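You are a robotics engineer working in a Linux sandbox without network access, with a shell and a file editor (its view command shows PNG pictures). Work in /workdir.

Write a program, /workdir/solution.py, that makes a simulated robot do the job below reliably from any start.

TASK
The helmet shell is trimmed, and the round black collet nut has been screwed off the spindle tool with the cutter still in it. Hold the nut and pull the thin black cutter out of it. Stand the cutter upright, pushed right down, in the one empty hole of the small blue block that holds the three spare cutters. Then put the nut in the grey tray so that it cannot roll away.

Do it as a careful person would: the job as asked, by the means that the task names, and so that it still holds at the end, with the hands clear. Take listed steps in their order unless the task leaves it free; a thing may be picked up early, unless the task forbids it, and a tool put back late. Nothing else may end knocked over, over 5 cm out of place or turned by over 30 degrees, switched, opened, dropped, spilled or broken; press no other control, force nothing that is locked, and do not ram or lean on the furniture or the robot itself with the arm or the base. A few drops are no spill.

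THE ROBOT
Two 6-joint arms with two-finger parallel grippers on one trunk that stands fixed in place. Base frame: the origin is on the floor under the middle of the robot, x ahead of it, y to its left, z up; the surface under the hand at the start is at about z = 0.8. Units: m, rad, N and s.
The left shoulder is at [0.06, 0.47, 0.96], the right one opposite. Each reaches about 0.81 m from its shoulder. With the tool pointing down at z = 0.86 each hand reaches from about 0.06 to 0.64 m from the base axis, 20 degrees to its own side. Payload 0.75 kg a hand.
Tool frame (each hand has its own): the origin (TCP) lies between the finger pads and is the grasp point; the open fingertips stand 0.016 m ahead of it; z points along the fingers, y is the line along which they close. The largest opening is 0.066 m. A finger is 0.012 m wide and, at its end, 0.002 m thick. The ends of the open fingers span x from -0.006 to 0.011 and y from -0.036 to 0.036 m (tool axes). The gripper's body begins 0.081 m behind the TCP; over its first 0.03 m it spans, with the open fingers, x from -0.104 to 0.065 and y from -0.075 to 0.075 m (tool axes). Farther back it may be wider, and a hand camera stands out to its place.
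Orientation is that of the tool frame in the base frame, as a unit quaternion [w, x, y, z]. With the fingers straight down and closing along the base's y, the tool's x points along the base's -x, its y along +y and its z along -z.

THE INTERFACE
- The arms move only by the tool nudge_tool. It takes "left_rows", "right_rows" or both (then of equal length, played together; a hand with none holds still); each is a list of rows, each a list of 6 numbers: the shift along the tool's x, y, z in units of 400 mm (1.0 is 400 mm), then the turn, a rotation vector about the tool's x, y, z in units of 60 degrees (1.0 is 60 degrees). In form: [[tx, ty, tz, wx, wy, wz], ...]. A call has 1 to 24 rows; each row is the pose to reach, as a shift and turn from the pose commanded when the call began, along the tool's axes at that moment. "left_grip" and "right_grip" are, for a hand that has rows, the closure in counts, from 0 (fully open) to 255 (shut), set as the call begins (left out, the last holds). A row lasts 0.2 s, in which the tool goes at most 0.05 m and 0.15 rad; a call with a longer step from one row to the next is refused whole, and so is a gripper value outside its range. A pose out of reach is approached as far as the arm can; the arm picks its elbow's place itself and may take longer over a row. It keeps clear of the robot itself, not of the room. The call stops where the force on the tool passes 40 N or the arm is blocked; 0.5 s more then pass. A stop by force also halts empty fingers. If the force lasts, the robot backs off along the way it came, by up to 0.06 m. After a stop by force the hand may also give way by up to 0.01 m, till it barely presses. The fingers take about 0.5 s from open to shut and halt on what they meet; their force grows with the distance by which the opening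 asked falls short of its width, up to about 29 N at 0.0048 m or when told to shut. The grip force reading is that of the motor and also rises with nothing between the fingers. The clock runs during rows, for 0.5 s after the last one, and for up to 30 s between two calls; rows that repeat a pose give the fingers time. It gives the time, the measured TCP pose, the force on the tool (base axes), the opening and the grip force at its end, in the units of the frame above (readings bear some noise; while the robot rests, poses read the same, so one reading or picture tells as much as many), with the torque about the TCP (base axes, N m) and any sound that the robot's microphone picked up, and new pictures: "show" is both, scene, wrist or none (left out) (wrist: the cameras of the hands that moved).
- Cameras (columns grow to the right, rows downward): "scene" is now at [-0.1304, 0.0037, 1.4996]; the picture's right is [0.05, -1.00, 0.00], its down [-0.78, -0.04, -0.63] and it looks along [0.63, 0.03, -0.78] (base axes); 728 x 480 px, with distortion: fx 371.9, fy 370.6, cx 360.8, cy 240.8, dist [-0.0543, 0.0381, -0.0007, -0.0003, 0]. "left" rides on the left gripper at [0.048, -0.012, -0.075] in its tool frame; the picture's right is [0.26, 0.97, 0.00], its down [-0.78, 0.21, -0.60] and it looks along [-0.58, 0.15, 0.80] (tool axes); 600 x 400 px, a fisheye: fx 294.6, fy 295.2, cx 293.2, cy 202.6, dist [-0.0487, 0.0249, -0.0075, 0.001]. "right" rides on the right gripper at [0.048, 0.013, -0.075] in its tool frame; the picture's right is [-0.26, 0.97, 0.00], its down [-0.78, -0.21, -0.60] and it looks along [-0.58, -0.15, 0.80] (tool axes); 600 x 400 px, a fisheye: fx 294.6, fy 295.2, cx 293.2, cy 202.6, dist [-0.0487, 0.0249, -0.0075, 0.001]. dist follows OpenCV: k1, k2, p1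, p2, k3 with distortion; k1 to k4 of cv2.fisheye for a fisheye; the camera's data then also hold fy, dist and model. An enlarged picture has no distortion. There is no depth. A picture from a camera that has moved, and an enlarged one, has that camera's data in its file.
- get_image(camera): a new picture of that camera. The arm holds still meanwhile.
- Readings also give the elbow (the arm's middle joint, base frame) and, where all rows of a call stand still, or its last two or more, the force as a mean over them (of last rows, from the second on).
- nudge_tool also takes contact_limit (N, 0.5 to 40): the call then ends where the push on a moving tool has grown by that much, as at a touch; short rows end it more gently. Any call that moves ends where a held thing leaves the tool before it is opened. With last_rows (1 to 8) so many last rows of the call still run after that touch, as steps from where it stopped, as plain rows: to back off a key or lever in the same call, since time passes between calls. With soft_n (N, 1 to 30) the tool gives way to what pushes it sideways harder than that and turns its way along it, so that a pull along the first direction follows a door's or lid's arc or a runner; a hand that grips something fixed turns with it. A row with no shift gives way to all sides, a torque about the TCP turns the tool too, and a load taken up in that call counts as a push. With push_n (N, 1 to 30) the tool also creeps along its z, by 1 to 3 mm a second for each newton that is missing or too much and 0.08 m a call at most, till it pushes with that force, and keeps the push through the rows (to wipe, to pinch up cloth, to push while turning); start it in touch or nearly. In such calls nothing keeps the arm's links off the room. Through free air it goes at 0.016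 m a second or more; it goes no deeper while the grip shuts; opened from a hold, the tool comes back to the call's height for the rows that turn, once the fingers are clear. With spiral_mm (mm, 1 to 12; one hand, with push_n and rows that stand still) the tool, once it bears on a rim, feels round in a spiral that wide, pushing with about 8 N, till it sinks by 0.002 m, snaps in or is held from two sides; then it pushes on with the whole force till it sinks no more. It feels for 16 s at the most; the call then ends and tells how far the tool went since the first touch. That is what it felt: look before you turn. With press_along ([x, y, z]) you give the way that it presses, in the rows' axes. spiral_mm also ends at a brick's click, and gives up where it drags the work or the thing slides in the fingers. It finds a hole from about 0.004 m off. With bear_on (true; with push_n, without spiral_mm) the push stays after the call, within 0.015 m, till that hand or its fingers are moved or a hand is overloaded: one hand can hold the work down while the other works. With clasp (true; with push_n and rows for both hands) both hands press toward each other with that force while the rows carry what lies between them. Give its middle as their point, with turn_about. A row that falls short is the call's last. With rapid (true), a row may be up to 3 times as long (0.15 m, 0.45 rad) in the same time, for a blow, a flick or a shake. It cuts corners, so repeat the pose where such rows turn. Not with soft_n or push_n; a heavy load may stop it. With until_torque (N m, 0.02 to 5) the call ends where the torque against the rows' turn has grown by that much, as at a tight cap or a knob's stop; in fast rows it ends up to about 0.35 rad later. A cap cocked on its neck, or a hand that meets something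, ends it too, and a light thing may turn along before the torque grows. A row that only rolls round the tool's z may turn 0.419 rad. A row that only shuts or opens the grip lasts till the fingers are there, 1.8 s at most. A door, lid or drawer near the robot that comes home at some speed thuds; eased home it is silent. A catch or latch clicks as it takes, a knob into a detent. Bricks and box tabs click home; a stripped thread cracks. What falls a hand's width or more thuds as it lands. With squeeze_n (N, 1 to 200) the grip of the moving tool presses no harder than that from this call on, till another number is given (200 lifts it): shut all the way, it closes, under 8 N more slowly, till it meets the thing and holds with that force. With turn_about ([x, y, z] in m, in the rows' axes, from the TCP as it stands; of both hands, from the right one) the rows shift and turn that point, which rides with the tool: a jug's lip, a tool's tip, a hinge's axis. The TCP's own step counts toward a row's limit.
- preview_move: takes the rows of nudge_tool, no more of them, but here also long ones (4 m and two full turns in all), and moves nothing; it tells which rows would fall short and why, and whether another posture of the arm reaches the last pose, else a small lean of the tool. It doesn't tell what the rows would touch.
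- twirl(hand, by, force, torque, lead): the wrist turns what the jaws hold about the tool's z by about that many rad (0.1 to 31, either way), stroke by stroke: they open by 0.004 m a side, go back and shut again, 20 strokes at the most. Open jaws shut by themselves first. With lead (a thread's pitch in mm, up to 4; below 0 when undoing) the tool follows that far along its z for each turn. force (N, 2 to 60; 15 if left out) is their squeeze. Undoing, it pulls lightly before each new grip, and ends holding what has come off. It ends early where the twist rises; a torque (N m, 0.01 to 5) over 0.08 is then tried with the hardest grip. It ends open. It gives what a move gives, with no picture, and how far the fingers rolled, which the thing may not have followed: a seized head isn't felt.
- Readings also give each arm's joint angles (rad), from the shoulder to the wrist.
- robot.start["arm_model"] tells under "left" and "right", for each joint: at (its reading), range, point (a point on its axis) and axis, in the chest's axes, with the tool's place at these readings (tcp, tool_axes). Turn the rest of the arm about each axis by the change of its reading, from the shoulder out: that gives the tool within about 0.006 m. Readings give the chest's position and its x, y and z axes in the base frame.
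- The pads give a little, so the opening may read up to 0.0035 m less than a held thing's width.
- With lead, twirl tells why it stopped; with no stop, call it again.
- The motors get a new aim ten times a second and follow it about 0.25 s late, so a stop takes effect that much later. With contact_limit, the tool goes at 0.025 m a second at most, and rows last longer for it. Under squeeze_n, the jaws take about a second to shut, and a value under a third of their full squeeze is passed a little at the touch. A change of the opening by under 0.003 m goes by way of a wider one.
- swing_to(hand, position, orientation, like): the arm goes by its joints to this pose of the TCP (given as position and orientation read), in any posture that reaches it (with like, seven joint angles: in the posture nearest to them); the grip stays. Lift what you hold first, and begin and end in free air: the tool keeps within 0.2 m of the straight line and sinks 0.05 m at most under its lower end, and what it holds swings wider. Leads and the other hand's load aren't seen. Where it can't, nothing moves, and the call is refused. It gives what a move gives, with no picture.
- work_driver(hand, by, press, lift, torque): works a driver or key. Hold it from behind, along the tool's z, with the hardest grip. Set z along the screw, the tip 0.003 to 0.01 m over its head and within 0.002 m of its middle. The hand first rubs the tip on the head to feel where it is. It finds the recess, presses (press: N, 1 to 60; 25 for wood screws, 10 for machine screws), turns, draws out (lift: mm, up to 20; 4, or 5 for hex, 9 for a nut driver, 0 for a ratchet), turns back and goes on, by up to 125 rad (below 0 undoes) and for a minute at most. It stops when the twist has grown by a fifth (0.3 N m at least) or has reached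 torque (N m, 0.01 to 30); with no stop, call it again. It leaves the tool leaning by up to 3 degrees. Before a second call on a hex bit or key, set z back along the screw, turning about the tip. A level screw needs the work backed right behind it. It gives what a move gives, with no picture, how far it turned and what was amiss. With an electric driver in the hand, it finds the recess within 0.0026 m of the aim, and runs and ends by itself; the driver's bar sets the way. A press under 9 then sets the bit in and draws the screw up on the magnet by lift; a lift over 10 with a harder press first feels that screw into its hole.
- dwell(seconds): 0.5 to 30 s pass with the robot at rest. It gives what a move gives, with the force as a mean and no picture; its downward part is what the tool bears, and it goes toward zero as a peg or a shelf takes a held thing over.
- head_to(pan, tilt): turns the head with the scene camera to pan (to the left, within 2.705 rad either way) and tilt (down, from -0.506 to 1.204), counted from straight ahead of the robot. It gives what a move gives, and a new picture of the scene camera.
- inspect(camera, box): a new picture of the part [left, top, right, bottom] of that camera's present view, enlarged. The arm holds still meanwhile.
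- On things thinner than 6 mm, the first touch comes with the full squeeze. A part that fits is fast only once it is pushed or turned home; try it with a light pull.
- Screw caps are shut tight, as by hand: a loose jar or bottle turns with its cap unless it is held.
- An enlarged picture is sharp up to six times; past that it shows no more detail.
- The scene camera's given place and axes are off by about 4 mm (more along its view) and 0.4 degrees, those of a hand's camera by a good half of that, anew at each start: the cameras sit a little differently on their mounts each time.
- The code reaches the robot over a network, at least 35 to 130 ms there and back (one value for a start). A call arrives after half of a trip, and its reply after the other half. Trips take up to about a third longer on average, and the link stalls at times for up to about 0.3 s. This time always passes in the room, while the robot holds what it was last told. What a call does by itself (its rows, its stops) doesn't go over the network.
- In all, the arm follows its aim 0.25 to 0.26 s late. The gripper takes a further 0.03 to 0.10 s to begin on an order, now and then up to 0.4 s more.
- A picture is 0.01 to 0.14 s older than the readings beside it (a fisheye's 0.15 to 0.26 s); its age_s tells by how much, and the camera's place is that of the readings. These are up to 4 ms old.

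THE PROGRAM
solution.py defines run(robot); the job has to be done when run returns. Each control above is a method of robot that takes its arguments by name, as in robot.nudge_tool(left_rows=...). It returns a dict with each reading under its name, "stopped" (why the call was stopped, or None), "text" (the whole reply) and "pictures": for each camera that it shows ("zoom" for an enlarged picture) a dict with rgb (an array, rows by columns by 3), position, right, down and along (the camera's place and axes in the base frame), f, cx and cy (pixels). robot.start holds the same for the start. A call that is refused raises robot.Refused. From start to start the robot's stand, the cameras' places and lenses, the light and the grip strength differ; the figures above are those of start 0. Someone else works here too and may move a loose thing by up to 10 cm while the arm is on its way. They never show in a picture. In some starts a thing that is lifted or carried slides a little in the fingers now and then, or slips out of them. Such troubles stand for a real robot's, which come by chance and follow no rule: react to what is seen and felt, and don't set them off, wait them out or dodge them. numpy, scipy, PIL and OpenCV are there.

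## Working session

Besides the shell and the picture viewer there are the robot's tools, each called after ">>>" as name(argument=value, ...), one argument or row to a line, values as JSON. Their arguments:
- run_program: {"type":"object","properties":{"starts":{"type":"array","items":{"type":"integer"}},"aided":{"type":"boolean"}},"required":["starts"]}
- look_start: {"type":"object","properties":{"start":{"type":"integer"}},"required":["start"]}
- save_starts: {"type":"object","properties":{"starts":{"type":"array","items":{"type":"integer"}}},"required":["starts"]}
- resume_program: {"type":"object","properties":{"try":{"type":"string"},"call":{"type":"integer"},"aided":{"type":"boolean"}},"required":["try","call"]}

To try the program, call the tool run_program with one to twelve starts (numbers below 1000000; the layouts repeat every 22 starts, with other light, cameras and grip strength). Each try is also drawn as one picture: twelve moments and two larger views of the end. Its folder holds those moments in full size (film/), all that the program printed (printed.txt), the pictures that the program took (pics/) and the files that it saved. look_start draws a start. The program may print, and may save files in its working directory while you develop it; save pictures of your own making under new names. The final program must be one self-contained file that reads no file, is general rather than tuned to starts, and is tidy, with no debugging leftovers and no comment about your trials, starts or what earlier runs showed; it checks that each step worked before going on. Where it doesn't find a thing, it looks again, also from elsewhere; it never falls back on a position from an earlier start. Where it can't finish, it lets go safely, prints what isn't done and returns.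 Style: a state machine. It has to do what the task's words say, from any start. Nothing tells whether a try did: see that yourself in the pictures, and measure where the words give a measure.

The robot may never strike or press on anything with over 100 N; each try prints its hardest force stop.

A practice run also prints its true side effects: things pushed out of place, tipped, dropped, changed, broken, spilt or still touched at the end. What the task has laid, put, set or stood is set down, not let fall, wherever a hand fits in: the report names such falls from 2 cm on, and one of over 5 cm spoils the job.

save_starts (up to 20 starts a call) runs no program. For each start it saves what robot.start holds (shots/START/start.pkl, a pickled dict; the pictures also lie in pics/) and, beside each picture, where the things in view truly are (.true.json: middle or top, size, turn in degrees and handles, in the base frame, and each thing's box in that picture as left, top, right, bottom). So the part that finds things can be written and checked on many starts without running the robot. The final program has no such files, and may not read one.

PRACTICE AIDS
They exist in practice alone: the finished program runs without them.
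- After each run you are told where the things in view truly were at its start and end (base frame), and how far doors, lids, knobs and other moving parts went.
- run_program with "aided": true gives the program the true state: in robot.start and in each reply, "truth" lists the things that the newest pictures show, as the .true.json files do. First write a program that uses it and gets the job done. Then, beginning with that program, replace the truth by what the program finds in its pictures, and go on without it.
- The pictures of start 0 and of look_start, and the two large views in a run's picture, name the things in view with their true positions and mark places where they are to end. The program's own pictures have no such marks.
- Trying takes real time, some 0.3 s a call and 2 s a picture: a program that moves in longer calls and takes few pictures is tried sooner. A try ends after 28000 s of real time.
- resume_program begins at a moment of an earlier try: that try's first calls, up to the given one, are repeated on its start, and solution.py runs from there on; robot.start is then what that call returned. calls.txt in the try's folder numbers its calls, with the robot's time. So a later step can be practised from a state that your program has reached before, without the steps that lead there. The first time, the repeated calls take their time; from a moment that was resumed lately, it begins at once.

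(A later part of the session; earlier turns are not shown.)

```bash
cd /workdir && cat src/2_vision.py src/3_parts.py
```

```text
# ---------------------------------------------------------------- vision

class View:
    """An undistorted picture. Points and poses are given in the camera's own axes."""

    def __init__(self, picture, finest=np.inf):
        axes = np.column_stack([picture["right"], picture["down"], picture["along"]])
        self.camera = Pose(picture["position"], nearest_rotation(axes))
        scale = min(1.0, finest / picture["f"])
        self.f, self.centre = picture["f"] * scale, (np.array([picture["cx"], picture["cy"]]) + 0.5) * scale - 0.5
        rgb = cv2.resize(picture["rgb"].astype(np.float32), None, fx=scale, fy=scale, interpolation=cv2.INTER_AREA)
        rgb = cv2.GaussianBlur(rgb, (0, 0), 0.7)
        grey = rgb.mean(axis=2)
        rgb = rgb / np.median(rgb[grey >= np.percentile(grey, 70)], axis=0)
        dark, blue = 1 - rgb.mean(axis=2), 2.5 * (rgb[..., 2] - rgb[..., 0])
        self.layers = {"dark": dark, "blue": blue, "black": dark - 0.7 * blue.clip(0)}
        self.clear = np.ones(grey.shape, np.float32)

    def pixels(self, points):
        return points[..., :2] / np.maximum(points[..., 2:], 8 * MM) * self.f + self.centre

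    def rays(self, pixels):
        return np.concatenate([(pixels - self.centre) / self.f, np.ones_like(pixels[..., :1])], axis=-1)

    def on_level(self, pixels, height):
        """Where the rays through these pixels meet a level plane, in the base frame."""
        rays = self.rays(pixels) @ self.camera.R.T
        return self.camera.p + rays * (height - self.camera.p[2]) / np.minimum(rays[..., 2:], -1e-3)

    def sample(self, layer, pixels):
        at = np.atleast_2d(pixels).astype(np.float32)
        values = cv2.remap(layer, at.reshape(len(at), -1, 2), None, cv2.INTER_LINEAR)
        return values.reshape(at.shape[:-1])

    def cover(self, shape, pose, margin):
        """Leave out of all fits what the shape hides."""
        for part in shape.parts:
            hull = cv2.convexHull(self.pixels(pose @ part).round().astype(np.int32))
            cv2.fillConvexPoly(self.clear, hull, 0.0)
            cv2.polylines(self.clear, [hull], True, 0.0, 2 * margin)


class Shape:
    """A body made of convex parts (point sets), and the picture layer in which it stands out."""

    def __init__(self, parts, layer="black", contrast=0.06):
        self.parts, self.layer, self.contrast = parts, layer, contrast
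        self.points = np.vstack(parts)

    def outline(self, view, pose):
        """Points of the body on its visible outline, and the outline's outward normals in the picture."""
        hulls, found = [], []
        for part in self.parts:
            flat = view.pixels(pose @ part)
            order = cv2.convexHull(flat.astype(np.float32), returnPoints=False)[:, 0]
            edges = np.roll(flat[order], -1, axis=0) - flat[order]
            normals = unit(edges[:, ::-1] * [1, -1])
            hulls.append((normals, (normals * flat[order]).sum(axis=1)))
            run = np.r_[0, np.cumsum(np.linalg.norm(edges, axis=1))]
            along = np.linspace(0, run[-1], int(min(run[-1] / 3, 500)) + 1, endpoint=False)
            corners = part[np.r_[order, order[0]]]
            points = np.column_stack([np.interp(along, run, c) for c in corners.T])
            found.append((points, normals[np.searchsorted(run, along, side="right") - 1]))
        owner = np.concatenate([np.full(len(points), i) for i, (points, _) in enumerate(found)])
        points, normals = (np.vstack(column) for column in zip(*found))
        beyond = view.pixels(pose @ points) + 1.5 * normals
        keep = view.sample(view.clear, beyond) > 0.99
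        for i, (sides, offsets) in enumerate(hulls):
            keep &= (owner == i) | ((beyond @ sides.T - offsets).max(axis=1) > 0)
        return points[keep], normals[keep]

    def find_edges(self, view, pixels, normals, reach):
        """How far along each normal the picture's edge lies; not a number where there is none."""
        steps = np.arange(-reach - 1.5, reach + 1.6, 0.5)
        at = pixels[:, None] + steps[:, None] * normals[:, None]
        profile = view.sample(view.layers[self.layer], at)
        usable = view.sample(view.clear, at) > 0.99
        fall = (profile[:, :-4] - profile[:, 4:]) * (usable[:, :-4] & usable[:, 4:])
        places = steps[2:-2]
        rank = fall * np.exp(-0.5 * (places / reach) ** 2)
        best = rank.argmax(axis=1)
        peak = fall[np.arange(len(fall)), best]
        crest = np.clip(fall - 0.6 * peak[:, None], 0, None) * (np.abs(places - places[best, None]) < 3) + 1e-9
        return np.where(peak > self.contrast, crest @ places / crest.sum(axis=1), np.nan)

    def match(self, view, pose, allowed):
        """The allowed shift in the picture at which the silhouette fits best, and how well it does."""
        flats = [view.pixels(pose @ part) / 2 for part in self.parts]
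        corner = np.floor(np.vstack(flats).min(axis=0)) - 8
        size = np.clip(np.vstack(flats).max(axis=0) - corner + 9, 1, 600).astype(int)
        inside = np.zeros(size[::-1], np.float32)
        for flat in flats:
            cv2.fillConvexPoly(inside, cv2.convexHull((flat - corner).round().astype(np.int32)), 1.0)
        around = cv2.dilate(inside, np.ones((13, 13))) - inside
        layer = ((np.clip(view.layers[self.layer], 0, 0.6) / 0.6 - 0.5) * view.clear)[::2, ::2]
        template = inside / inside.sum() - around / max(around.sum(), 1)
        response = cv2.filter2D(layer, -1, template, anchor=tuple(size // 2), borderType=cv2.BORDER_CONSTANT)
        shifts = 2 * (np.dstack(np.indices(layer.shape)[::-1]) - corner - size // 2)
        response[~allowed(shifts)] = -1
        best = np.unravel_index(response.argmax(), response.shape)
        return shifts[best], float(response[best])


class Fit:
    """Estimates unknowns x (normal, zero mean, covariance prior) so that shapes at place(x) fit a view."""

    def __init__(self, view, shapes, place, prior):
        self.view, self.shapes, self.place = view, shapes, place
        self.prior, self.cov = np.linalg.inv(prior), prior
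        self.x = np.zeros(len(prior))
        self.score = 0.0

    def slopes(self, points):
        """The points' pixels, and how these change with the unknowns."""
        pixels = self.view.pixels(self.place(self.x) @ points)
        moved = [self.view.pixels(self.place(self.x + 1e-5 * e) @ points) for e in np.eye(len(self.x))]
        return pixels, (np.stack(moved, axis=2) - pixels[..., None]) / 1e-5

    def search(self):
        """Jump to where the first shape's silhouette matches best, as far as the prior allows."""
        shape = self.shapes[0]
        middle = shape.points.mean(axis=0, keepdims=True)
        pixel, J = self.slopes(middle)
        within = 4 * np.sqrt(np.linalg.eigvalsh(J[0] @ self.cov @ J[0].T).max()) + 6
        goal = pixel + shape.match(self.view, self.place(self.x), lambda s: np.linalg.norm(s, axis=2) < within)[0]
        for _ in range(4):
            pixel, J = self.slopes(middle)
            self.x += np.linalg.solve(J[0].T @ J[0] + self.prior, J[0].T @ (goal - pixel)[0] - self.prior @ self.x)
        return self

    def refine(self, reaches=(14, 10, 7, 5, 3, 3)):
        """Pull the outlines onto the picture's edges; score is the share of them that lies on one."""
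        blur = 0.0  # blur and glare make everything look a little thinner or thicker
        for reach in reaches:
            outlines = [shape.outline(self.view, self.place(self.x)) for shape in self.shapes]
            if min(len(points) for points, _ in outlines) < 6:
                self.score = 0.0
                return self
            rows, misses, weights = [], [], []
            for shape, (points, normals) in zip(self.shapes, outlines):
                pixels, J = self.slopes(points)
                miss = shape.find_edges(self.view, pixels + blur * normals, normals, reach)
                rows.append(np.column_stack([np.einsum("ni,nij->nj", normals, J), np.ones(len(points))]))
                misses.append(np.nan_to_num(miss, nan=1e3))
                weights.append(np.full(len(points), min(1.0, 6 / np.sqrt(len(points)))))
            J, miss, weight = np.vstack(rows), np.concatenate(misses), np.concatenate(weights)
            prior = block_diag(self.prior, 1 / 0.4 ** 2)
            step = np.zeros(len(prior))
            for width in (2.0 * reach, reach, 0.6 * reach):
                w = weight * np.clip(1 - ((miss - J @ step) / width) ** 2, 0, 1) ** 2 * (3 / reach) ** 2
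                information = J.T @ (J * w[:, None]) + prior
                step = np.linalg.solve(information, J.T @ (w * miss) - prior @ np.r_[self.x, blur])
            self.x, blur = self.x + step[:-1], blur + step[-1]
            self.cov = np.linalg.inv(information)[:-1, :-1]
            self.score = float(np.mean(np.abs(miss - J @ step) < 1.5))
        return self

    @property
    def surprise(self):
        """How many standard deviations the result lies from the prior."""
        return float(np.sqrt(self.x @ self.prior @ self.x))


def in_work_area(points):
    return (np.abs(points[..., 0] - WORK_AREA[0]) < WORK_AREA[1]) & (np.abs(points[..., 1]) < WORK_AREA[2])


def find_on_table(view, shape, attitudes, area=in_work_area):
    """The pose in which the shape best fits a scene picture, and the fit's score.

    attitudes are the poses to try, each with the shape resting on the table at the origin."""
    to_camera = view.camera.inverse()
    middle = shape.points.mean(axis=0)

    def slide(pose):
        centre = pose @ middle
        pixel = view.pixels(to_camera @ centre)
        shift, response = shape.match(view, to_camera @ pose, lambda s: area(view.on_level(pixel + s, centre[2])))
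        return response, pose.shifted(view.on_level(pixel + shift, centre[2]) - centre)

    def fit(pose):
        def place(x):
            return pose.moved(np.r_[x[:2], 0, 0, 0, x[2]])

        prior = np.diag([8 * MM, 8 * MM, 0.15]) ** 2
        result = Fit(view, [shape], lambda x: to_camera @ place(x), prior).refine((8, 5, 3, 3))
        return result.score, place(result.x)

    rough = [slide(slide(attitude.shifted([WORK_AREA[0], 0, 0]))[1]) for attitude in attitudes]
    rough.sort(key=lambda found: -found[0])
    score, pose = max((fit(pose) for _, pose in rough[:3]), key=lambda found: found[0])
    return pose, score


# ---------------------------------------------------------------- the parts (sizes in mm, z up from their foot)

def revolved(*profile):
    """Points of a round part, from (radius, height) pairs."""
    angles = np.linspace(0, 2 * np.pi, 40, endpoint=False)
    return np.array([[r * np.cos(a), r * np.sin(a), z] for r, z in profile for a in angles]) * MM


def cuboid(xs, ys, zs):
    return np.array(list(itertools.product(xs, ys, zs)), float) * MM


def bevelled(length, width, low, high, bevel=1.5):
    x, y = np.array([-length, length]) / 2, np.array([-width, width]) / 2
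    less = np.array([bevel, -bevel])
    z = np.array([low, high])
    return np.vstack([cuboid(x, y + less, z + less), cuboid(x + less, y, z + less), cuboid(x + less, y + less, z)])


def finger_pair(opening, *sections):
    """Both fingers in tool axes; a section is (z, lowest x, highest x, inner y, outer y)."""
    finger = np.vstack([cuboid(s[1:3], s[3:], s[:1]) for s in sections]) + [0, opening / 2, 0]
    return [finger, finger * [1, -1, 1]]


class Fingertips(Shape):
    """The wedge at the end of each finger."""

    def __init__(self, opening):
        super().__init__(finger_pair(opening, (16, -1.45, 8.45, 0, 1.9), (-20, -14.2, 15, 3.45, 19.7)))

    def outline(self, view, pose):
        points, normals = super().outline(view, pose)
        keep = points[:, 2] > -8 * MM
        return points[keep], normals[keep]


def fingers(opening):
    return Shape(finger_pair(opening, (16, -1.5, 8.5, 0, 2), (-20, -14.5, 15, 3, 20))
                 + finger_pair(opening, (-20, -14.5, 15, 3, 20), (-35, -21, 30, 3, 25), (-55, -27, 31, 3, 25)))


NUT_WIDTH, NUT_HEIGHT = 42 * MM, 23.6 * MM
CUTTER_WIDTH, CUTTER_LENGTH = 6 * MM, 50 * MM
CUTTER_SEAT = 14 * MM  # height of the cutter's foot while it is in the nut
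BLOCK_HEIGHT, HOLE_DEPTH = 30 * MM, 22 * MM
HOLES = [np.array([x * MM, 0, BLOCK_HEIGHT]) for x in (-45, -15, 15, 45)]

NUT = Shape([revolved((20.35, 0), (20.85, 0.5), (20.85, 18), (17.6, 23.6))])
CUTTER = Shape([revolved((2.9, 0), (2.9, 28.2)), revolved((4.1, 28.2), (4.1, 30.6)),
                revolved((2.95, 30.6), (2.95, 49.8))])
NUT_WITH_CUTTER = Shape(NUT.parts + [part + UP * CUTTER_SEAT for part in CUTTER.parts])
BLOCK = Shape([bevelled(124, 44, 0, 8), bevelled(124, 44, 8, 30)], "blue", 0.1)
HOLE = revolved((4.2, 0))
TRAY = Shape([cuboid((-96, 96), y, (0, 45)) for y in ((-75, -72), (72, 75))]
             + [cuboid(x, (-71, 71), (0, 45)) for x in ((-100, -97), (97, 100))], "dark", 0.025)
```

```bash
cd /workdir && cat src/4_hand.py src/5_task.py src/dev.py
```

```text
# ---------------------------------------------------------------- hands with their cameras

PINCH = np.array([3, 0, 8]) * MM  # where things are taken between the pads, in tool axes


def pinching(point, heading, lean):
    R = leaning(heading, lean)
    return Pose(point - R @ PINCH, R)


def backed(pose, back, up=0.0):
    return pose.shifted(UP * up - pose.axis * back)


def between_pads(pose):
    """A round part's pose in tool axes, once the shutting fingers have centred it."""
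    return Pose(pose.p * [1, 0, 1], turn_onto(pose.axis, pose.axis * [1, 0, 1]) @ pose.R)


def webbed(corners):
    """Points along all lines between the corners of a convex part."""
    lines = [np.linspace(a, b, int(np.linalg.norm(a - b) / (14 * MM)) + 2) for a, b in itertools.combinations(corners, 2)]
    return np.vstack(lines)


def clearance(points, obstacles):
    """The least distance from the points to any obstacle, each a pose and a box's points."""
    least = np.inf
    for pose, box in obstacles:
        local = pose.inverse() @ points
        outside = np.maximum(box.min(axis=0) - local, local - box.max(axis=0))
        least = min(least, (np.linalg.norm(outside.clip(0), axis=1) + outside.max(axis=1).clip(None, 0)).min())
    return least


class Hand(Arm):
    """An arm that corrects its readings by looking at parts whose place is known."""

    def __init__(self, link, side):
        super().__init__(link, side)
        self.lens = link.readings["pictures"][side]
        self.mount = self.pose().inverse() @ View(self.lens).camera
        y = self.mount.p[1] / MM
        body = [cuboid((-18, 28), (-75, 75), (-103, -75)), cuboid((-38, 30), (-30, 30), (-210, -86)),
                cuboid((-117, -63), (-23, 23), (-138, -95)), cuboid((40, 62), (y - 12, y + 12), (-96, -76))]
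        self.body = np.vstack([webbed(part) for part in body])

    def hull(self, opening):
        """Points all over the hand, in tool axes."""
        pair = finger_pair(opening, (16, -1.5, 8.5, 0, 2), (-20, -14.5, 15, 3, 20), (-55, -27, 31, 3, 25))
        return np.vstack([self.body] + [webbed(finger) for finger in pair])

    def look(self, points, margin=25):
        """An enlarged picture of these points (tool axes)."""
        seen = self.mount.inverse() @ points
        angle = np.arctan2(np.linalg.norm(seen[:, :2], axis=1), seen[:, 2])
        pixels = unit(seen[:, :2]) * angle[:, None] * self.lens["f"] + [self.lens["cx"], self.lens["cy"]]
        size = np.array(self.lens["rgb"].shape[1::-1])
        low = np.clip(pixels.min(axis=0) - margin, size * [0.1, 0], size * 0.7)
        high = np.clip(pixels.max(axis=0) + margin, low + 60, size * [0.9, 1])
        box = [int(v) for v in np.r_[low, high]]
        return View(self.link.call("inspect", camera=self.side, box=box)["pictures"]["zoom"], finest=520)

    def look_past_fingers(self, points, margin=25):
        view = self.look(points, margin)
        view.cover(fingers(self.opening), self.mount.inverse(), int(view.f / 80))
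        return view

    def calibrate_camera(self):
        """Find how the camera truly sits on the hand, from the outline of the open fingers."""
        tips = Fingertips(self.opening)
        view = self.look(tips.points[tips.points[:, 2] > 0], 50)
        fit = Fit(view, [tips], lambda x: self.mount.shifted(x).inverse(), np.eye(3) * (2.5 * MM) ** 2)
        fit.refine((30, 22, 16, 10, 7, 5, 3))
        dev_fit('tips', self, fit)
        if fit.score > 0.6:
            self.mount = self.mount.shifted(fit.x)
        return fit.score > 0.6

    def sight(self, name, shapes, pose, view=None):
        """Find the shapes, which should be at pose, and correct the arm's bias to agree with them."""
        q = self.angles()
        if view is None:
            unsure = np.sqrt(np.trace(self.bias_cov[:6, :6])) > 0.05 or np.linalg.norm(q - self.last_fix) > 0.5
            view = self.look_past_fingers(self.pose().inverse() @ pose @ shapes[0].points, 70 if unsure else 25)
        travel = np.clip(np.linalg.norm(q - self.last_fix), 0.02, 1.0)
        prior = block_diag(self.bias_cov + np.diag(self.BIAS_DRIFT ** 2) * travel, np.radians(0.7) ** 2)

        def place(x):
            camera = self.true_pose(q, self.bias + x[:9]) @ self.mount
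            return camera.inverse() @ pose.moved(np.r_[0, 0, 0, 0, 0, x[9]])

        fit = Fit(view, shapes, place, prior).search().refine()
        dev_fit(name, self, fit)
        if fit.score < 0.55 or fit.surprise > 6:
            raise Setback(f"the {name} is not where it was seen")
        self.bias, self.bias_cov, self.last_fix = self.bias + fit.x[:9], fit.cov[:9, :9], q


# ---------------------------------------------------------------- the job

NUT_GRIP = 14 * MM     # height on the nut at which it is taken
CUTTER_GRIP = 43 * MM  # and on the cutter, by its flutes
NARROW = 16 * MM       # opening for the cutter
HOLD_LEAN, PULL_LEAN = 52, 50
GOOD_CLEARANCE = 20 * MM
ORIGIN = Pose(np.zeros(3))
FURNITURE = [(ORIGIN, cuboid((600, 900), (-600, 600), (800, 940))), (ORIGIN, cuboid((640, 900), (-600, 600), (800, 1200))),
             (ORIGIN, cuboid((-100, 210), (-600, 600), (800, 835)))]


def flat(count):
    """Poses on the table, turned in so many steps through half a circle."""
    return [Pose(UP * TABLE, yaw(180 * i / count)) for i in range(count)]


class Job:
    """The state machine. Each state is a method that does one step, checks it and returns the next state."""

    def __init__(self, robot):
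        self.link = Link(robot)
        self.left, self.right = Hand(self.link, "left"), Hand(self.link, "right")
        self.nut = self.block = self.tray = self.hole = None
        self.held = None  # the cutter's pose in the left hand's tool axes
        self.stance = None

    # ------------------------------------------------------------ choosing poses

    def obstacles(self):
        spares = [(self.block, cuboid((-5, 5), (-5, 5), (0, 28)) + at) for at in HOLES if at is not self.hole]
        return FURNITURE + spares + [(self.block, BLOCK.points)] + [(self.tray, wall) for wall in TRAY.parts]

    def room(self, hand, pose, opening):
        """The hand's clearance at pose and on its way there, as far as more is of any use."""
        hull = hand.hull(opening)
        points = np.vstack([backed(pose, back) @ hull for back in (0, 0.03, 0.06)])
        return min(GOOD_CLEARANCE, clearance(points, self.obstacles()))

    def approaches(self, hand, point, lean):
        """Poses that take the nut at point with this lean, the roomiest first, each with its merit."""
        natural = heading_of(point - hand.chain.shoulder)
        rated = []
        for aside in range(-60, 61, 10):
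            pose = pinching(point, natural + aside, lean)
            if hand.reaches(pose) and hand.reaches(backed(pose, 0.12)):
                rated.append((self.room(hand, pose, hand.FULL_OPENING) - abs(aside) * 0.03 * MM, pose))
        return sorted(rated, key=lambda entry: -entry[0])

    def plan_transfer(self, goal):
        """The hand and its two poses for taking the nut from where it stands to goal."""
        options = []
        for hand, lean in itertools.product((self.right, self.left), (15, 22, 30, 38, 46)):
            ends = [self.approaches(hand, point + UP * NUT_GRIP, lean) for point in (self.nut.p, goal)]
            if all(ends):
                merit = min(end[0][0] for end in ends) - abs(lean - 28) * 0.1 * MM - (hand is self.left) * 3 * MM
                options.append((merit, hand, ends[0][0][1], ends[1][0][1]))
        if not options or max(option[0] for option in options) < -2 * MM:
            raise Setback("no hand can get at the nut")
        return max(options, key=lambda option: option[0])[1:]

    def pulling_poses(self, spot, heading):
        return (pinching(spot + UP * NUT_GRIP, heading + 150, HOLD_LEAN),
                pinching(spot + UP * (CUTTER_SEAT + CUTTER_GRIP), heading, PULL_LEAN))

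    def rate_stance(self, spot):
        """The best clearance for both hands about a nut at spot, and the left hand's heading for it."""
        best = (-np.inf, None)
        for heading in (-25, -35, -15, -45):
            hold, pull = self.pulling_poses(spot, heading)
            merit = min(self.room(self.right, hold, Arm.FULL_OPENING), self.room(self.left, pull, NARROW))
            if merit > best[0] and all(hand.reaches(backed(pose, back, up), 0.15) for back, up in ((0, 0), (0.11, 0.03))
                                       for hand, pose in ((self.right, hold), (self.left, pull))):
                best = (merit, heading)
        return best

    def find_work_spot(self):
        """A place near the nut with room for both hands."""
        spots = [np.array([x, y, TABLE]) for x in (0.31, 0.34, 0.37) for y in np.arange(-0.08, 0.17, 0.03)]
        return max(spots, key=lambda spot: self.rate_stance(spot)[0] - 0.03 * np.linalg.norm(spot - self.nut.p))

    # ------------------------------------------------------------ motions

    def park(self, hand):
        side = 1 if hand is self.left else -1
        pose = hand.pose()
        if pose.p[2] < TABLE + 0.11:
            hand.move(backed(pose, 0.04), 0.08)
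            hand.move(backed(pose, 0.05, max(0.0, TABLE + 0.09 - pose.p[2])))
        hand.move(Pose([0.27, side * 0.33, 1.03], leaning(0, 10)))

    def close_in(self, hand, grasp, shape, near):
        """Go to near before the grasp pose, steering by the sight of the nut."""
        hand.move(backed(grasp, 0.11, 0.03), rest=2)
        hand.sight("nut", [shape], self.nut)
        hand.move(backed(grasp, near), 0.1, rest=2)
        hand.sight("nut", [shape], self.nut)

    def take_nut(self, hand, grasp, shape):
        hand.grip(hand.FULL_OPENING)
        self.close_in(hand, grasp, shape, 0.055)
        hand.settle(grasp)
        hand.grip(0)
        if not hand.holds(NUT_WIDTH):
            raise Setback("the fingers missed the nut")
        tool = hand.pose()
        self.nut = Pose(tool @ between_pads(tool.inverse() @ self.nut).p)

    def carry_nut(self, hand, goal):
        """Carry the nut to just above goal, no higher than the things on the way ask for."""
        begin = hand.pose()
        points = np.vstack([hand.hull(NUT_WIDTH), begin.inverse() @ self.nut @ NUT.points])
        way = np.vstack([begin.moved(begin.offset_to(goal) * t) @ points for t in np.linspace(0, 1, 9)])
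        lift = next((h for h in (0.015, 0.045, 0.06) if clearance(way + UP * h, self.obstacles()) > 12 * MM), 0.075)
        hand.move(begin.shifted(UP * lift), 0.06)
        hand.move(goal.shifted(UP * lift), 0.1, rest=2)
        if not hand.holds(NUT_WIDTH):
            raise Setback("the nut has slipped out")

    def set_down(self, hand, goal):
        hand.move(goal.shifted(UP * 7 * MM), 0.06)
        if not hand.lower(goal.shifted(-UP * 15 * MM)):
            raise Setback("the nut met nothing to stand on")
        hand.relax()
        hand.grip(hand.FULL_OPENING)

    def sight_cutter(self, view):
        """Find how the cutter sits between the left hand's fingers: as before, or else slid along the pads."""
        hand = self.left
        pivot = Pose(self.held @ (UP * CUTTER_GRIP), self.held.R)

        def in_tool(x):
            return pivot.moved(x) @ Pose(-UP * CUTTER_GRIP)

        def fitted(spread, slide):
            fit = Fit(view, [CUTTER], lambda x: hand.mount.inverse() @ in_tool(x), self.held_cov + np.diag(spread) ** 2)
            fit.x[:3] = pivot.axis * slide * MM
            return fit.refine()

        firm = fitted([0.2 * MM, 0.1 * MM, 0.2 * MM, 0.003, 0.005, 0.003], 0)
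        slid = max((fitted([3 * MM, 0.3 * MM, 3 * MM, 0.01, 0.15, 0.01], slide) for slide in (0, -3, 3, -6, 6, -9)),
                   key=lambda fit: fit.score)
        dev_fit('cutterslid', hand, slid)
        dev_fit('cutterfirm', hand, firm)
        fit = firm if firm.score > slid.score - 0.05 and firm.surprise < 4 else slid
        if fit.score < 0.6:
            raise Setback("the cutter is not seen in the fingers")
        self.held, self.held_cov = in_tool(fit.x), fit.cov

    def over_hole(self, heading, height):
        """The left hand's pose that holds the cutter upright with its foot so high above the hole."""
        R = leaning(heading, PULL_LEAN)
        R = turn_onto(R @ self.held.axis, UP) @ R
        return Pose(self.block @ self.hole + UP * height - R @ self.held.p, R)

    def foot(self):
        """Where the held cutter's foot is, from the hole's mouth."""
        return self.left.pose() @ self.held.p - self.block @ self.hole

    def sight_hole(self, margin):
        """Find both the held cutter and the block in one picture."""
        hand = self.left
        block = hand.pose().inverse() @ self.block
        view = hand.look_past_fingers(np.vstack([block @ BLOCK.points, self.held.p]), margin)
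        self.sight_cutter(view)
        view.cover(CUTTER, hand.mount.inverse() @ self.held, 3)
        hand.sight("block", [BLOCK, Shape([HOLE + self.hole])], self.block, view)

    # ------------------------------------------------------------ states

    def prepare(self):
        for hand in (self.left, self.right):
            self.park(hand)
            if not hand.calibrate_camera():
                raise Setback("the fingertips are not seen")
        self.link.call("head_to", pan=0.0, tilt=0.88)
        return self.survey

    def survey(self):
        view = View(self.link.call("inspect", camera="scene", box=[160, 110, 560, 370])["pictures"]["zoom"])
        to_camera = view.camera.inverse()
        self.block, block_score = find_on_table(view, BLOCK, flat(12))
        self.tray, tray_score = find_on_table(view, TRAY, flat(12))
        self.nut, nut_score = find_on_table(view, NUT, flat(1))
        blue = [view.sample(view.layers["blue"], view.pixels(to_camera @ self.block @ (at + UP * np.linspace(8, 16, 5)[:, None] * MM))).mean()
                for at in HOLES]
        self.hole = HOLES[int(np.argmax(blue))]
        note('survey', block_score, tray_score, nut_score, self.nut.p * 1e3, np.array(blue) * 100, self.block @ self.hole * 1e3)
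        return self.fetch_nut

    def fetch_nut(self):
        spot = self.find_work_spot()
        hand, take, put = self.plan_transfer(spot)
        note('fetch', hand.side, spot * 1e3, self.rate_stance(spot), describe(take), describe(put))
        self.take_nut(hand, take, NUT_WITH_CUTTER)
        in_tool = hand.pose().inverse() @ self.nut.p
        self.carry_nut(hand, put)
        self.set_down(hand, put)
        self.nut = Pose(np.r_[(hand.pose() @ in_tool)[:2], TABLE])
        note('put', self.nut.p * 1e3, (hand.pose() @ in_tool) * 1e3)
        hand.move(backed(hand.pose(), 0.06), 0.08)
        hand.move(backed(put, 0.1, 0.04))
        return self.pull_cutter

    def pull_cutter(self):
        left, right = self.left, self.right
        hold, pull = self.pulling_poses(self.nut.p, self.rate_stance(self.nut.p)[1])
        right.move(backed(hold, 0.11, 0.05))
        left.grip(NARROW)
        self.close_in(left, pull, NUT_WITH_CUTTER, 0.045)
        left.move(backed(pull, 0.11, 0.02))
        self.take_nut(right, hold, NUT_WITH_CUTTER)
        right.push(-UP * 14)
        note('held', right.opening, (right.pose().p - hold.p) * 1e3)
        pull = Pose(np.r_[self.nut.p[:2] - hold.p[:2] - (hold.R @ PINCH)[:2] + pull.p[:2], pull.p[2]], pull.R)
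        left.move(backed(pull, 0.03), 0.08)
        left.settle(pull, speed=0.04)
        dev_picture('left'); dev_picture('right')
        left.grip(0)
        note('pinched', left.opening, (left.pose().p - pull.p) * 1e3)
        if not left.holds(CUTTER_WIDTH):
            raise Setback("the fingers missed the cutter")
        self.held = between_pads(left.pose().inverse() @ Pose(np.r_[self.nut.p[:2], TABLE + CUTTER_SEAT]))
        note('held0', self.held.p * 1e3, self.held.axis * 100)
        self.held_cov = np.diag([1 * MM, 0.3 * MM, 1 * MM, 0.015, 0.02, 0.015]) ** 2
        for rise in range(15, 70, 10):
            left.move(pull.shifted(UP * rise * MM), 0.03)
            note('pull', (left.pose().p - pull.p) * 1e3, (right.pose().p - hold.p) * 1e3, left.reading('force'), right.reading('force'), left.opening)
            if left.pose().p[2] - pull.p[2] - (right.pose().p[2] - hold.p[2]) > 12 * MM:
                break
        dev_picture('left')
        left.move(pull.shifted(UP * 26 * MM), 0.05)
        left.move(pull.shifted(UP * 26 * MM - yaw(heading_of(pull.axis))[:, 0] * 0.04), 0.08)
        right.relax()
        right.grip(right.FULL_OPENING)
        self.park(right)
        return self.stand_cutter

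    def stand_cutter(self):
        hand = self.left
        heading = (heading_of(self.block.R[:, 1]) + 90) % 180 - 90
        ahead = yaw(heading)[:, 0]
        hand.move(self.over_hole(heading, 0.015).shifted(-ahead * 0.07), 0.1, rest=2)
        self.sight_cutter(hand.look_past_fingers(self.held @ CUTTER.points))
        note('held', self.held.p * 1e3, self.held.axis * 100)
        self.sight_hole(50)
        hand.settle(self.over_hole(heading, 7 * MM))
        for attempt in range(4):
            self.sight_hole(15)
            note('foot', self.foot() * 1e3, 'held', self.held.p * 1e3, self.held.axis * 100)
            hand.settle(self.over_hole(heading, 3 * MM), 0.8 * MM, tries=2)
            note('foot', self.foot() * 1e3)
            stopped = hand.lower(self.over_hole(heading, -HOLE_DEPTH))
            note('lowered', stopped, self.foot() * 1e3, hand.reading('force'))
            dev_picture('left')
            if self.foot()[2] < -6 * MM:
                break
            hand.settle(self.over_hole(heading, 7 * MM))
        hand.push(-UP * 14)
        note('pressed', self.foot() * 1e3, hand.reading('force'))
        hand.relax()
        hand.grip(NARROW)
        hand.move(backed(hand.pose(), 0.04), 0.05)
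        dev_picture('left')
        self.park(hand)
        return self.stow_nut

    def stow_nut(self):
        hand, take, put = self.plan_transfer(self.tray.p + UP * 3 * MM)
        note('stow', hand.side, describe(take), describe(put))
        self.take_nut(hand, take, NUT)
        self.carry_nut(hand, put)
        dev_picture(hand.side)
        self.set_down(hand, put)
        self.park(hand)
        return None


def run(robot):
    job = Job(robot)
    state = job.prepare
    while state:
        state = state()


# ================= development only
import pickle as _pickle, time as _time, traceback as _tb
_LOG = []
_NOTES = open('notes.txt', 'w')
np.set_printoptions(precision=1, suppress=True, linewidth=200)
def note(*a):
    print(f'[{len(_LOG)}]', *[round(x, 3) if isinstance(x, float) else x for x in a], file=_NOTES, flush=True)
def describe(pose):
    return f'({pose.p * 1e3} h{heading_of(pose.axis):.0f} l{angle_between(pose.axis, -UP):.0f})'
_call = Link.call
_LINK = []
def _logged(self, control, **k):
    _LINK[:] = [self]
    r = _call(self, control, **k); _LOG.append((control, k, r))
    if r.get('stopped'): note('STOPPED', r['stopped'])
    return r
Link.call = _logged
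def dev_picture(camera):
    r = _LINK[0].call('get_image', camera=camera)
    note('pic', camera, [(t['name'][-6:], t['centre'], t.get('tilt')) for t in r.get('truth', []) if t['name'] in ('collet nut', 'black router burr')])
def dev_fit(name, hand, fit):
    x = fit.x
    note('fit', hand.side if hand else '', name, f'{fit.score:.2f} s{fit.surprise:.1f}', *((np.degrees(x[:6]), x[6:9] * 1e3) if len(x) == 10 else (x[:3] * 1e3, np.degrees(x[3:]))))
    rgb = [r for c, k, r in _LOG if c == 'inspect'][-1]['pictures']['zoom']['rgb']
    rgb = cv2.resize(rgb, fit.view.clear.shape[::-1], interpolation=cv2.INTER_AREA)
    im = (rgb[..., ::-1] * (0.7 + 0.3 * fit.view.clear[..., None])).astype(np.uint8).copy()
    for sh in fit.shapes:
        for u in fit.view.pixels(fit.place(x) @ sh.outline(fit.view, fit.place(x))[0]):
            cv2.circle(im, tuple(int(v) for v in np.round(u * 8)), 5, (0, 0, 255), -1, cv2.LINE_AA, 3)
    cv2.putText(im, f'{len(_LOG)} {name} {fit.score:.2f}', (5, 25), 0, 0.8, (0, 0, 255), 2)
    cv2.imwrite(f'fit_{len(_LOG):03d}_{name}.jpg', im)
_run = run
def run(robot):
    try:
        _run(robot)
    except Exception:
        print(_tb.format_exc()[-600:])
    finally:
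        _pickle.dump((robot.start, _LOG), open('log.pkl', 'wb'))
```

```bash
cd /workdir && ls runs/ && ls runs/011_start2 && cat runs/011_start2/notes.txt; echo; cat runs/011_start1/notes.txt
```

```text
002_start1
004_start0
005_start0
006_start0
006_start1
006_start4
007_start1
008_start1
009_start0
009_start1
009_start4
009_start7
010_start0
011_start1
011_start2
011_start3
011_start4
011_start5
011_start6
011_start7
011_start8
calls.txt
film
film.png
fit_002_tips.jpg
fit_004_tips.jpg
fit_009_nut.jpg
fit_011_nut.jpg
fit_031_nut.jpg
fit_033_nut.jpg
fit_037_nut.jpg
fit_039_nut.jpg
fit_062_cutterfirm.jpg
fit_062_cutterslid.jpg
fit_063_block.jpg
fit_063_cutterfirm.jpg
fit_063_cutterslid.jpg
log.pkl
notes.txt
pics
printed.txt
solution.py
[2] fit left tips 0.96 s1.1 [ 1.4  1.7 -1.5] []
[4] fit right tips 0.99 s1.6 [ 2.7  2.7 -1.2] []
[6] survey 0.966 0.852 0.968 [473.9  53.6 800. ] [ 80.1 -16.5 -12.9  -9.2] [453.2 179.4 830. ]
[6] fetch left [340. 130. 800.] (0.02, -35) ([473.7  53.7 822.5] h-45 l22) ([339.9 130.2 822.5] h-51 l22)
[9] fit left nut 0.93 s2.3 [-1.9 -0.1 -0.2  4.8  2.1  2.8] [7.  2.5 1.2]
[11] fit left nut 0.86 s1.0 [ 0.1  0.1  0.1  0.2 -0.4 -0.6] [-0.7  3.   0.2]
[24] put [342.2 129.8 800. ] [342.2 129.8 800.6]
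[31] fit left nut 0.93 s0.4 [-0.   0.1 -0.   0.2  0.1  0. ] [ 0.6 -0.5  1. ]
[33] fit left nut 0.86 s0.4 [-0.1  0.1 -0.   0.1 -0.1 -0.4] [-0.4 -0.6 -0.6]
[37] fit right nut 0.96 s0.9 [ 0.7 -0.  -0.1 -1.9 -1.2 -1. ] [-1.8  2.7 -0.1]
[39] fit right nut 0.93 s0.8 [-0.1  0.  -0.   0.1  0.2  0.1] [ 1.1  1.2 -0.6]
[44] held 0.041 [-2.5  3.5  0.8]
[47] pic left [('et nut', [0.339, 0.127, 0.812], 0), ('r burr', [0.339, 0.127, 0.839], 0)]
[48] pic right [('et nut', [0.339, 0.127, 0.812], 0), ('r burr', [0.339, 0.127, 0.839], 0)]
[49] pinched 0.005 [ 1.2  1.6 -0.4]
[49] held0 [35.6 -0.  35.4] [-76.8   0.  -64. ]
[50] pull [-1.8 -1.2 12.5] [-1.6  3.5  1.1] [-1.8, -1.6, -10.2] [-0.7, -4.4, 16.1] 0.005
[51] pull [-1.2 -2.  27. ] [-1.3  4.   1.9] [-3.0, -2.0, -10.8] [-0.6, -5.7, 16.8] 0.005
[52] pic left [('et nut', [0.339, 0.127, 0.812], 0), ('r burr', [0.336, 0.122, 0.867], 0)]
[62] fit left cutterslid 0.99 s0.5 [-0.4 -0.   0.7] [-0.2 -1.8  0.3]
[62] fit left cutterfirm 0.99 s1.7 [-0.5  0.   0.8] [-0.2 -1.6  0.3]
[62] held [34.3  0.3 37.1] [-75.   -0.6 -66.1]
[63] fit left cutterslid 1.00 s0.1 [-0.  -0.   0.3] [-0. -0. -0.]
[63] fit left cutterfirm 1.00 s0.4 [ 0.  -0.   0.1] [ 0. -0. -0.]
[63] fit left block 0.00 s0.0 [0. 0. 0. 0. 0. 0.] [0. 0. 0.]

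[2] fit left tips 0.98 s3.1 [-4.8 -0.3  6. ] []
[4] fit right tips 1.00 s1.2 [-1.2  2.5  0.9] []
[6] survey 1.0 0.916 0.962 [462.6 -50.9 800. ] [ 71.9   1.6   0.1 -12.1] [442.1  74.2 830. ]
[6] fetch right [370.  10. 800.] (0.02, -15) ([462.4 -51.  822.5] h46 l22) ([369.9   9.8 822.5] h57 l22)
[9] fit right nut 0.99 s0.4 [ 0.2 -0.2  0.2  0.2  0.8  0.1] [-2.2 -0.9  0.2]
[11] fit right nut 0.88 s0.5 [ 0.1 -0.   0.   0.1 -0.   0. ] [-0.  -0.2  0. ]
[23] put [373.3  11.8 800. ] [373.3  11.8 799.4]
[30] fit left nut 0.94 s1.0 [ 0.6 -0.3 -0.1  1.3 -0.7  1.8] [-4.   1.7 -0.3]
[32] fit left nut 0.88 s0.5 [ 0.1  0.1 -0.  -0.1 -0.   0.1] [-0.2 -0.2 -0.4]
[36] fit right nut 0.97 s0.9 [ 0.2  0.1  0.  -1.1  0.1  1.4] [ 1.4 -1.3 -0. ]
[38] fit right nut 0.74 s0.5 [-0.1  0.1 -0.  -0.  -0.2  0.3] [-1.8  0.1  0.1]
[43] held 0.04 [-0.5 -2.5 -2.4]
[46] pic left [('et nut', [0.38, 0.012, 0.812], 0), ('r burr', [0.38, 0.012, 0.839], 0)]
[47] pic right [('et nut', [0.38, 0.012, 0.812], 0), ('r burr', [0.38, 0.012, 0.839], 0)]
[48] pinched 0.005 [-0.4 -2.   1.3]
[48] held0 [37.   0.  36.4] [-76.6   0.  -64.3]
[49] pull [-1.2  0.7 11.7] [-2.2 -1.7 -3.3] [0.8, -2.0, -8.5] [0.1, 1.6, 14.7] 0.005
[50] pic left [('et nut', [0.378, 0.013, 0.812], 0), ('r burr', [0.38, 0.015, 0.85], 0)]
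[60] fit left cutterslid 1.00 s0.5 [-0.6 -0.  -1. ] [-0.1 -3.1  0.1]
[60] fit left cutterfirm 0.88 s2.5 [-0.7 -0.1 -1.7] [ 0.4  1.9 -0.4]
[60] held [34.9  0.1 37.1] [-73.   -0.3 -68.3]
[61] fit left cutterslid 1.00 s0.1 [ 0.1 -0.1 -0.1] [ 0.  -0.1 -0. ]
[61] fit left cutterfirm 1.00 s0.3 [ 0.1 -0.  -0.1] [ 0.  -0.1  0. ]
[61] fit left block 0.94 s1.1 [-0.1  0.1 -0.   0.1  0.6  0.5] [-2.3 -0.6 -0.3]
[65] fit left cutterslid 1.00 s0.2 [-0.2  0.   0.4] [ 0.   0.4 -0.1]
[65] fit left cutterfirm 1.00 s0.4 [-0.  -0.   0.1] [ 0.   0.1 -0.1]
[65] fit left block 0.94 s0.6 [-0.2  0.  -0.1 -0.  -0.2 -0.2] [-1.1  1.3  0.2]
[65] foot [1.3 0.1 8.1] held [34.9 -0.  37.1] [-73.1  -0.1 -68.3]
[67] foot [ 0.1 -0.2  2.1]
[76] lowered False [  0.2   0.  -20.9] [-0.9, 0.3, 5.7]
[77] pic left [('et nut', [0.377, 0.012, 0.812], 0), ('r burr', [0.45, 0.075, 0.833], 3)]
[78] pressed [  0.2  -0.1 -21.8] [-4.0, 7.1, 12.8]
[82] pic left [('et nut', [0.377, 0.012, 0.812], 0), ('r burr', [0.449, 0.074, 0.833], 0)]
[85] stow right ([372.2  10.7 822.6] h57 l22) ([ 441.1 -238.4  825.5] h11 l22)
[88] fit right nut 0.99 s0.8 [-0.1  0.2 -0.4  0.1  0.   0.1] [1.5 1.4 1.8]
[90] fit right nut 0.95 s1.0 [-0.1  0.1 -0.1  0.4  0.7 -0.1] [2.1 2.3 1.7]
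[97] pic right [('et nut', [0.445, -0.238, 0.877], 2), ('r burr', [0.449, 0.074, 0.833], 0)]
```

```bash
cd /workdir && cat dv.py rp.py mont.py b7.py build.sh
```

```text
import pickle,sys,glob,numpy as np
for _f in ('0_head','1_arm','2_vision','3_parts'): exec(open(f'/workdir/src/{_f}.py').read())
from mont import mont
import base
np.set_printoptions(precision=2,suppress=True,linewidth=220)
def undist(p,f=420,size=(600,600),c=(300,400)):
    u,v=np.meshgrid(np.arange(size[0]),np.arange(size[1]))
    X=np.column_stack([(u.ravel()-c[0])/f,(v.ravel()-c[1])/f,np.ones(u.size)])
    m=base.to_px(p,X).reshape(size[1],size[0],2).astype(np.float32)
    q={k:p[k] for k in('position','right','down','along')}; q.update(f=f,cx=c[0],cy=c[1],rgb=cv2.remap(p['rgb'],m,None,cv2.INTER_CUBIC,borderMode=cv2.BORDER_REPLICATE)); return q
def overlay(pic,view,items,z=2,crop=True,pad=25):
    im=cv2.resize(np.ascontiguousarray(pic['rgb'][...,::-1]),None,fx=z,fy=z,interpolation=cv2.INTER_CUBIC); A=[]
    for sh,pose in items:
        P,_=sh.outline(view,pose); px=view.pixels(pose@P); A.append(px)
        for u in px: cv2.circle(im,tuple(np.round(((u+0.5)*z-0.5)*8).astype(int)),6,(0,0,255),-1,cv2.LINE_AA,3)
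    A=np.vstack(A)
    if crop and len(A):
        a=np.clip((A.min(0)-pad)*z,0,None).astype(int); b=((A.max(0)+pad)*z).astype(int); im=im[a[1]:b[1],a[0]:b[0]]
    return im
class Rb: pass
def replay(path):
    start,log=pickle.load(open(path,'rb')); r=Rb(); r.start=start; return Link(r),start,log
def truth(rep,name): return [t for t in rep['truth'] if t['name']==name][0]
"""replay a logged run through the present solution.py (vision only)"""
import os,sys,pickle,shutil
run_dir=sys.argv[1]; src=open('/workdir/solution.py').read()
start,log=pickle.load(open(f'/workdir/runs/{run_dir}/log.pkl','rb'))
shutil.rmtree('/tmp/w',ignore_errors=True); os.makedirs('/tmp/w'); os.chdir('/tmp/w'); exec(src)
class Replay:
    class Refused(Exception): pass
    def __init__(s): s.start=start; s.i=0; s.last=start
    def __getattr__(s,name):
        def call(**k):
            if name=='inspect':
                while log[s.i][0]!='inspect':
                    if 'left_position' in log[s.i][2]: s.last=log[s.i][2]
                    s.i+=1
                s.i+=1; _LINK[0].readings=s.last; return log[s.i-1][2]
            if s.i<len(log) and log[s.i][0]!='inspect':
                s.i+=1
                if 'left_position' in log[s.i-1][2]: s.last=log[s.i-1][2]
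            return s.last
        return call
if len(sys.argv)>2: exec(sys.argv[2])
_pickle=type('P',(),{'dump':staticmethod(lambda *a:None)})
run(Replay())
print(open('notes.txt').read())
import sys,cv2,numpy as np
def mont(ims,cols,h=None,out='m.png'):
    ims=[cv2.imread(i) if isinstance(i,str) else i for i in ims]
    if h: ims=[cv2.resize(i,(int(i.shape[1]*h/i.shape[0]),h),interpolation=cv2.INTER_AREA if i.shape[0]>h else cv2.INTER_CUBIC) for i in ims]
    H=max(i.shape[0] for i in ims); W=max(i.shape[1] for i in ims)
    rows=(len(ims)+cols-1)//cols; M=np.zeros((rows*H,cols*W,3),np.uint8)
    for k,i in enumerate(ims): M[k//cols*H:k//cols*H+i.shape[0],k%cols*W:k%cols*W+i.shape[1]]=i
    cv2.imwrite(out,M)
if __name__=='__main__': mont(sys.argv[3:],int(sys.argv[1]),int(sys.argv[2]) or None)
import os,time; os.makedirs('/tmp/w',exist_ok=True); src=open('/workdir/solution.py').read(); os.chdir('/tmp/w'); exec(src)
import pickle
for s in(0,1,4):
    start=pickle.load(open(f'/workdir/shots/{s}/start.pkl','rb'))
    class R: pass
    r=R(); r.start=start; j=Job(r)
    for y0 in [(0,-0.05,0.05)[(0,1,4).index(s)]]:
        j.nut=Pose([0.47,y0,0.8]); j.block=Pose([0.45,y0+0.17,0.8],yaw(90)); j.tray=Pose([0.45,y0-0.19,0.8],yaw(90)); j.hole=HOLES[0]
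        t=time.time(); spot=j.find_work_spot(); print(spot*1e3,j.rate_stance(spot),time.time()-t)
        t=time.time(); h,a,b=j.plan_transfer(spot); print(h.side,describe(a),describe(b),j.room(h,a,0.066),time.time()-t)
        j.nut=Pose(spot); h,a,b=j.plan_transfer(j.tray.p); print(h.side,describe(a),describe(b),j.room(h,b,0.066))
        print(np.abs(h.chain.pose(h.posture(a)).offset_to(a)*1e3))
cd /workdir; cat src/0_head.py src/1_arm.py src/2_vision.py src/3_parts.py src/4_hand.py src/5_task.py src/dev.py > solution.py
```

```bash
cd /workdir && python3 mont.py 3 400 runs/011_start2/fit_063_block.jpg runs/011_start2/fit_063_cutterfirm.jpg runs/011_start1/fit_061_block.jpg runs/011_start1/fit_065_block.jpg runs/011_start2/fit_062_cutterfirm.jpg runs/011_start2/fit_039_nut.jpg
```

```text
(no output)
```

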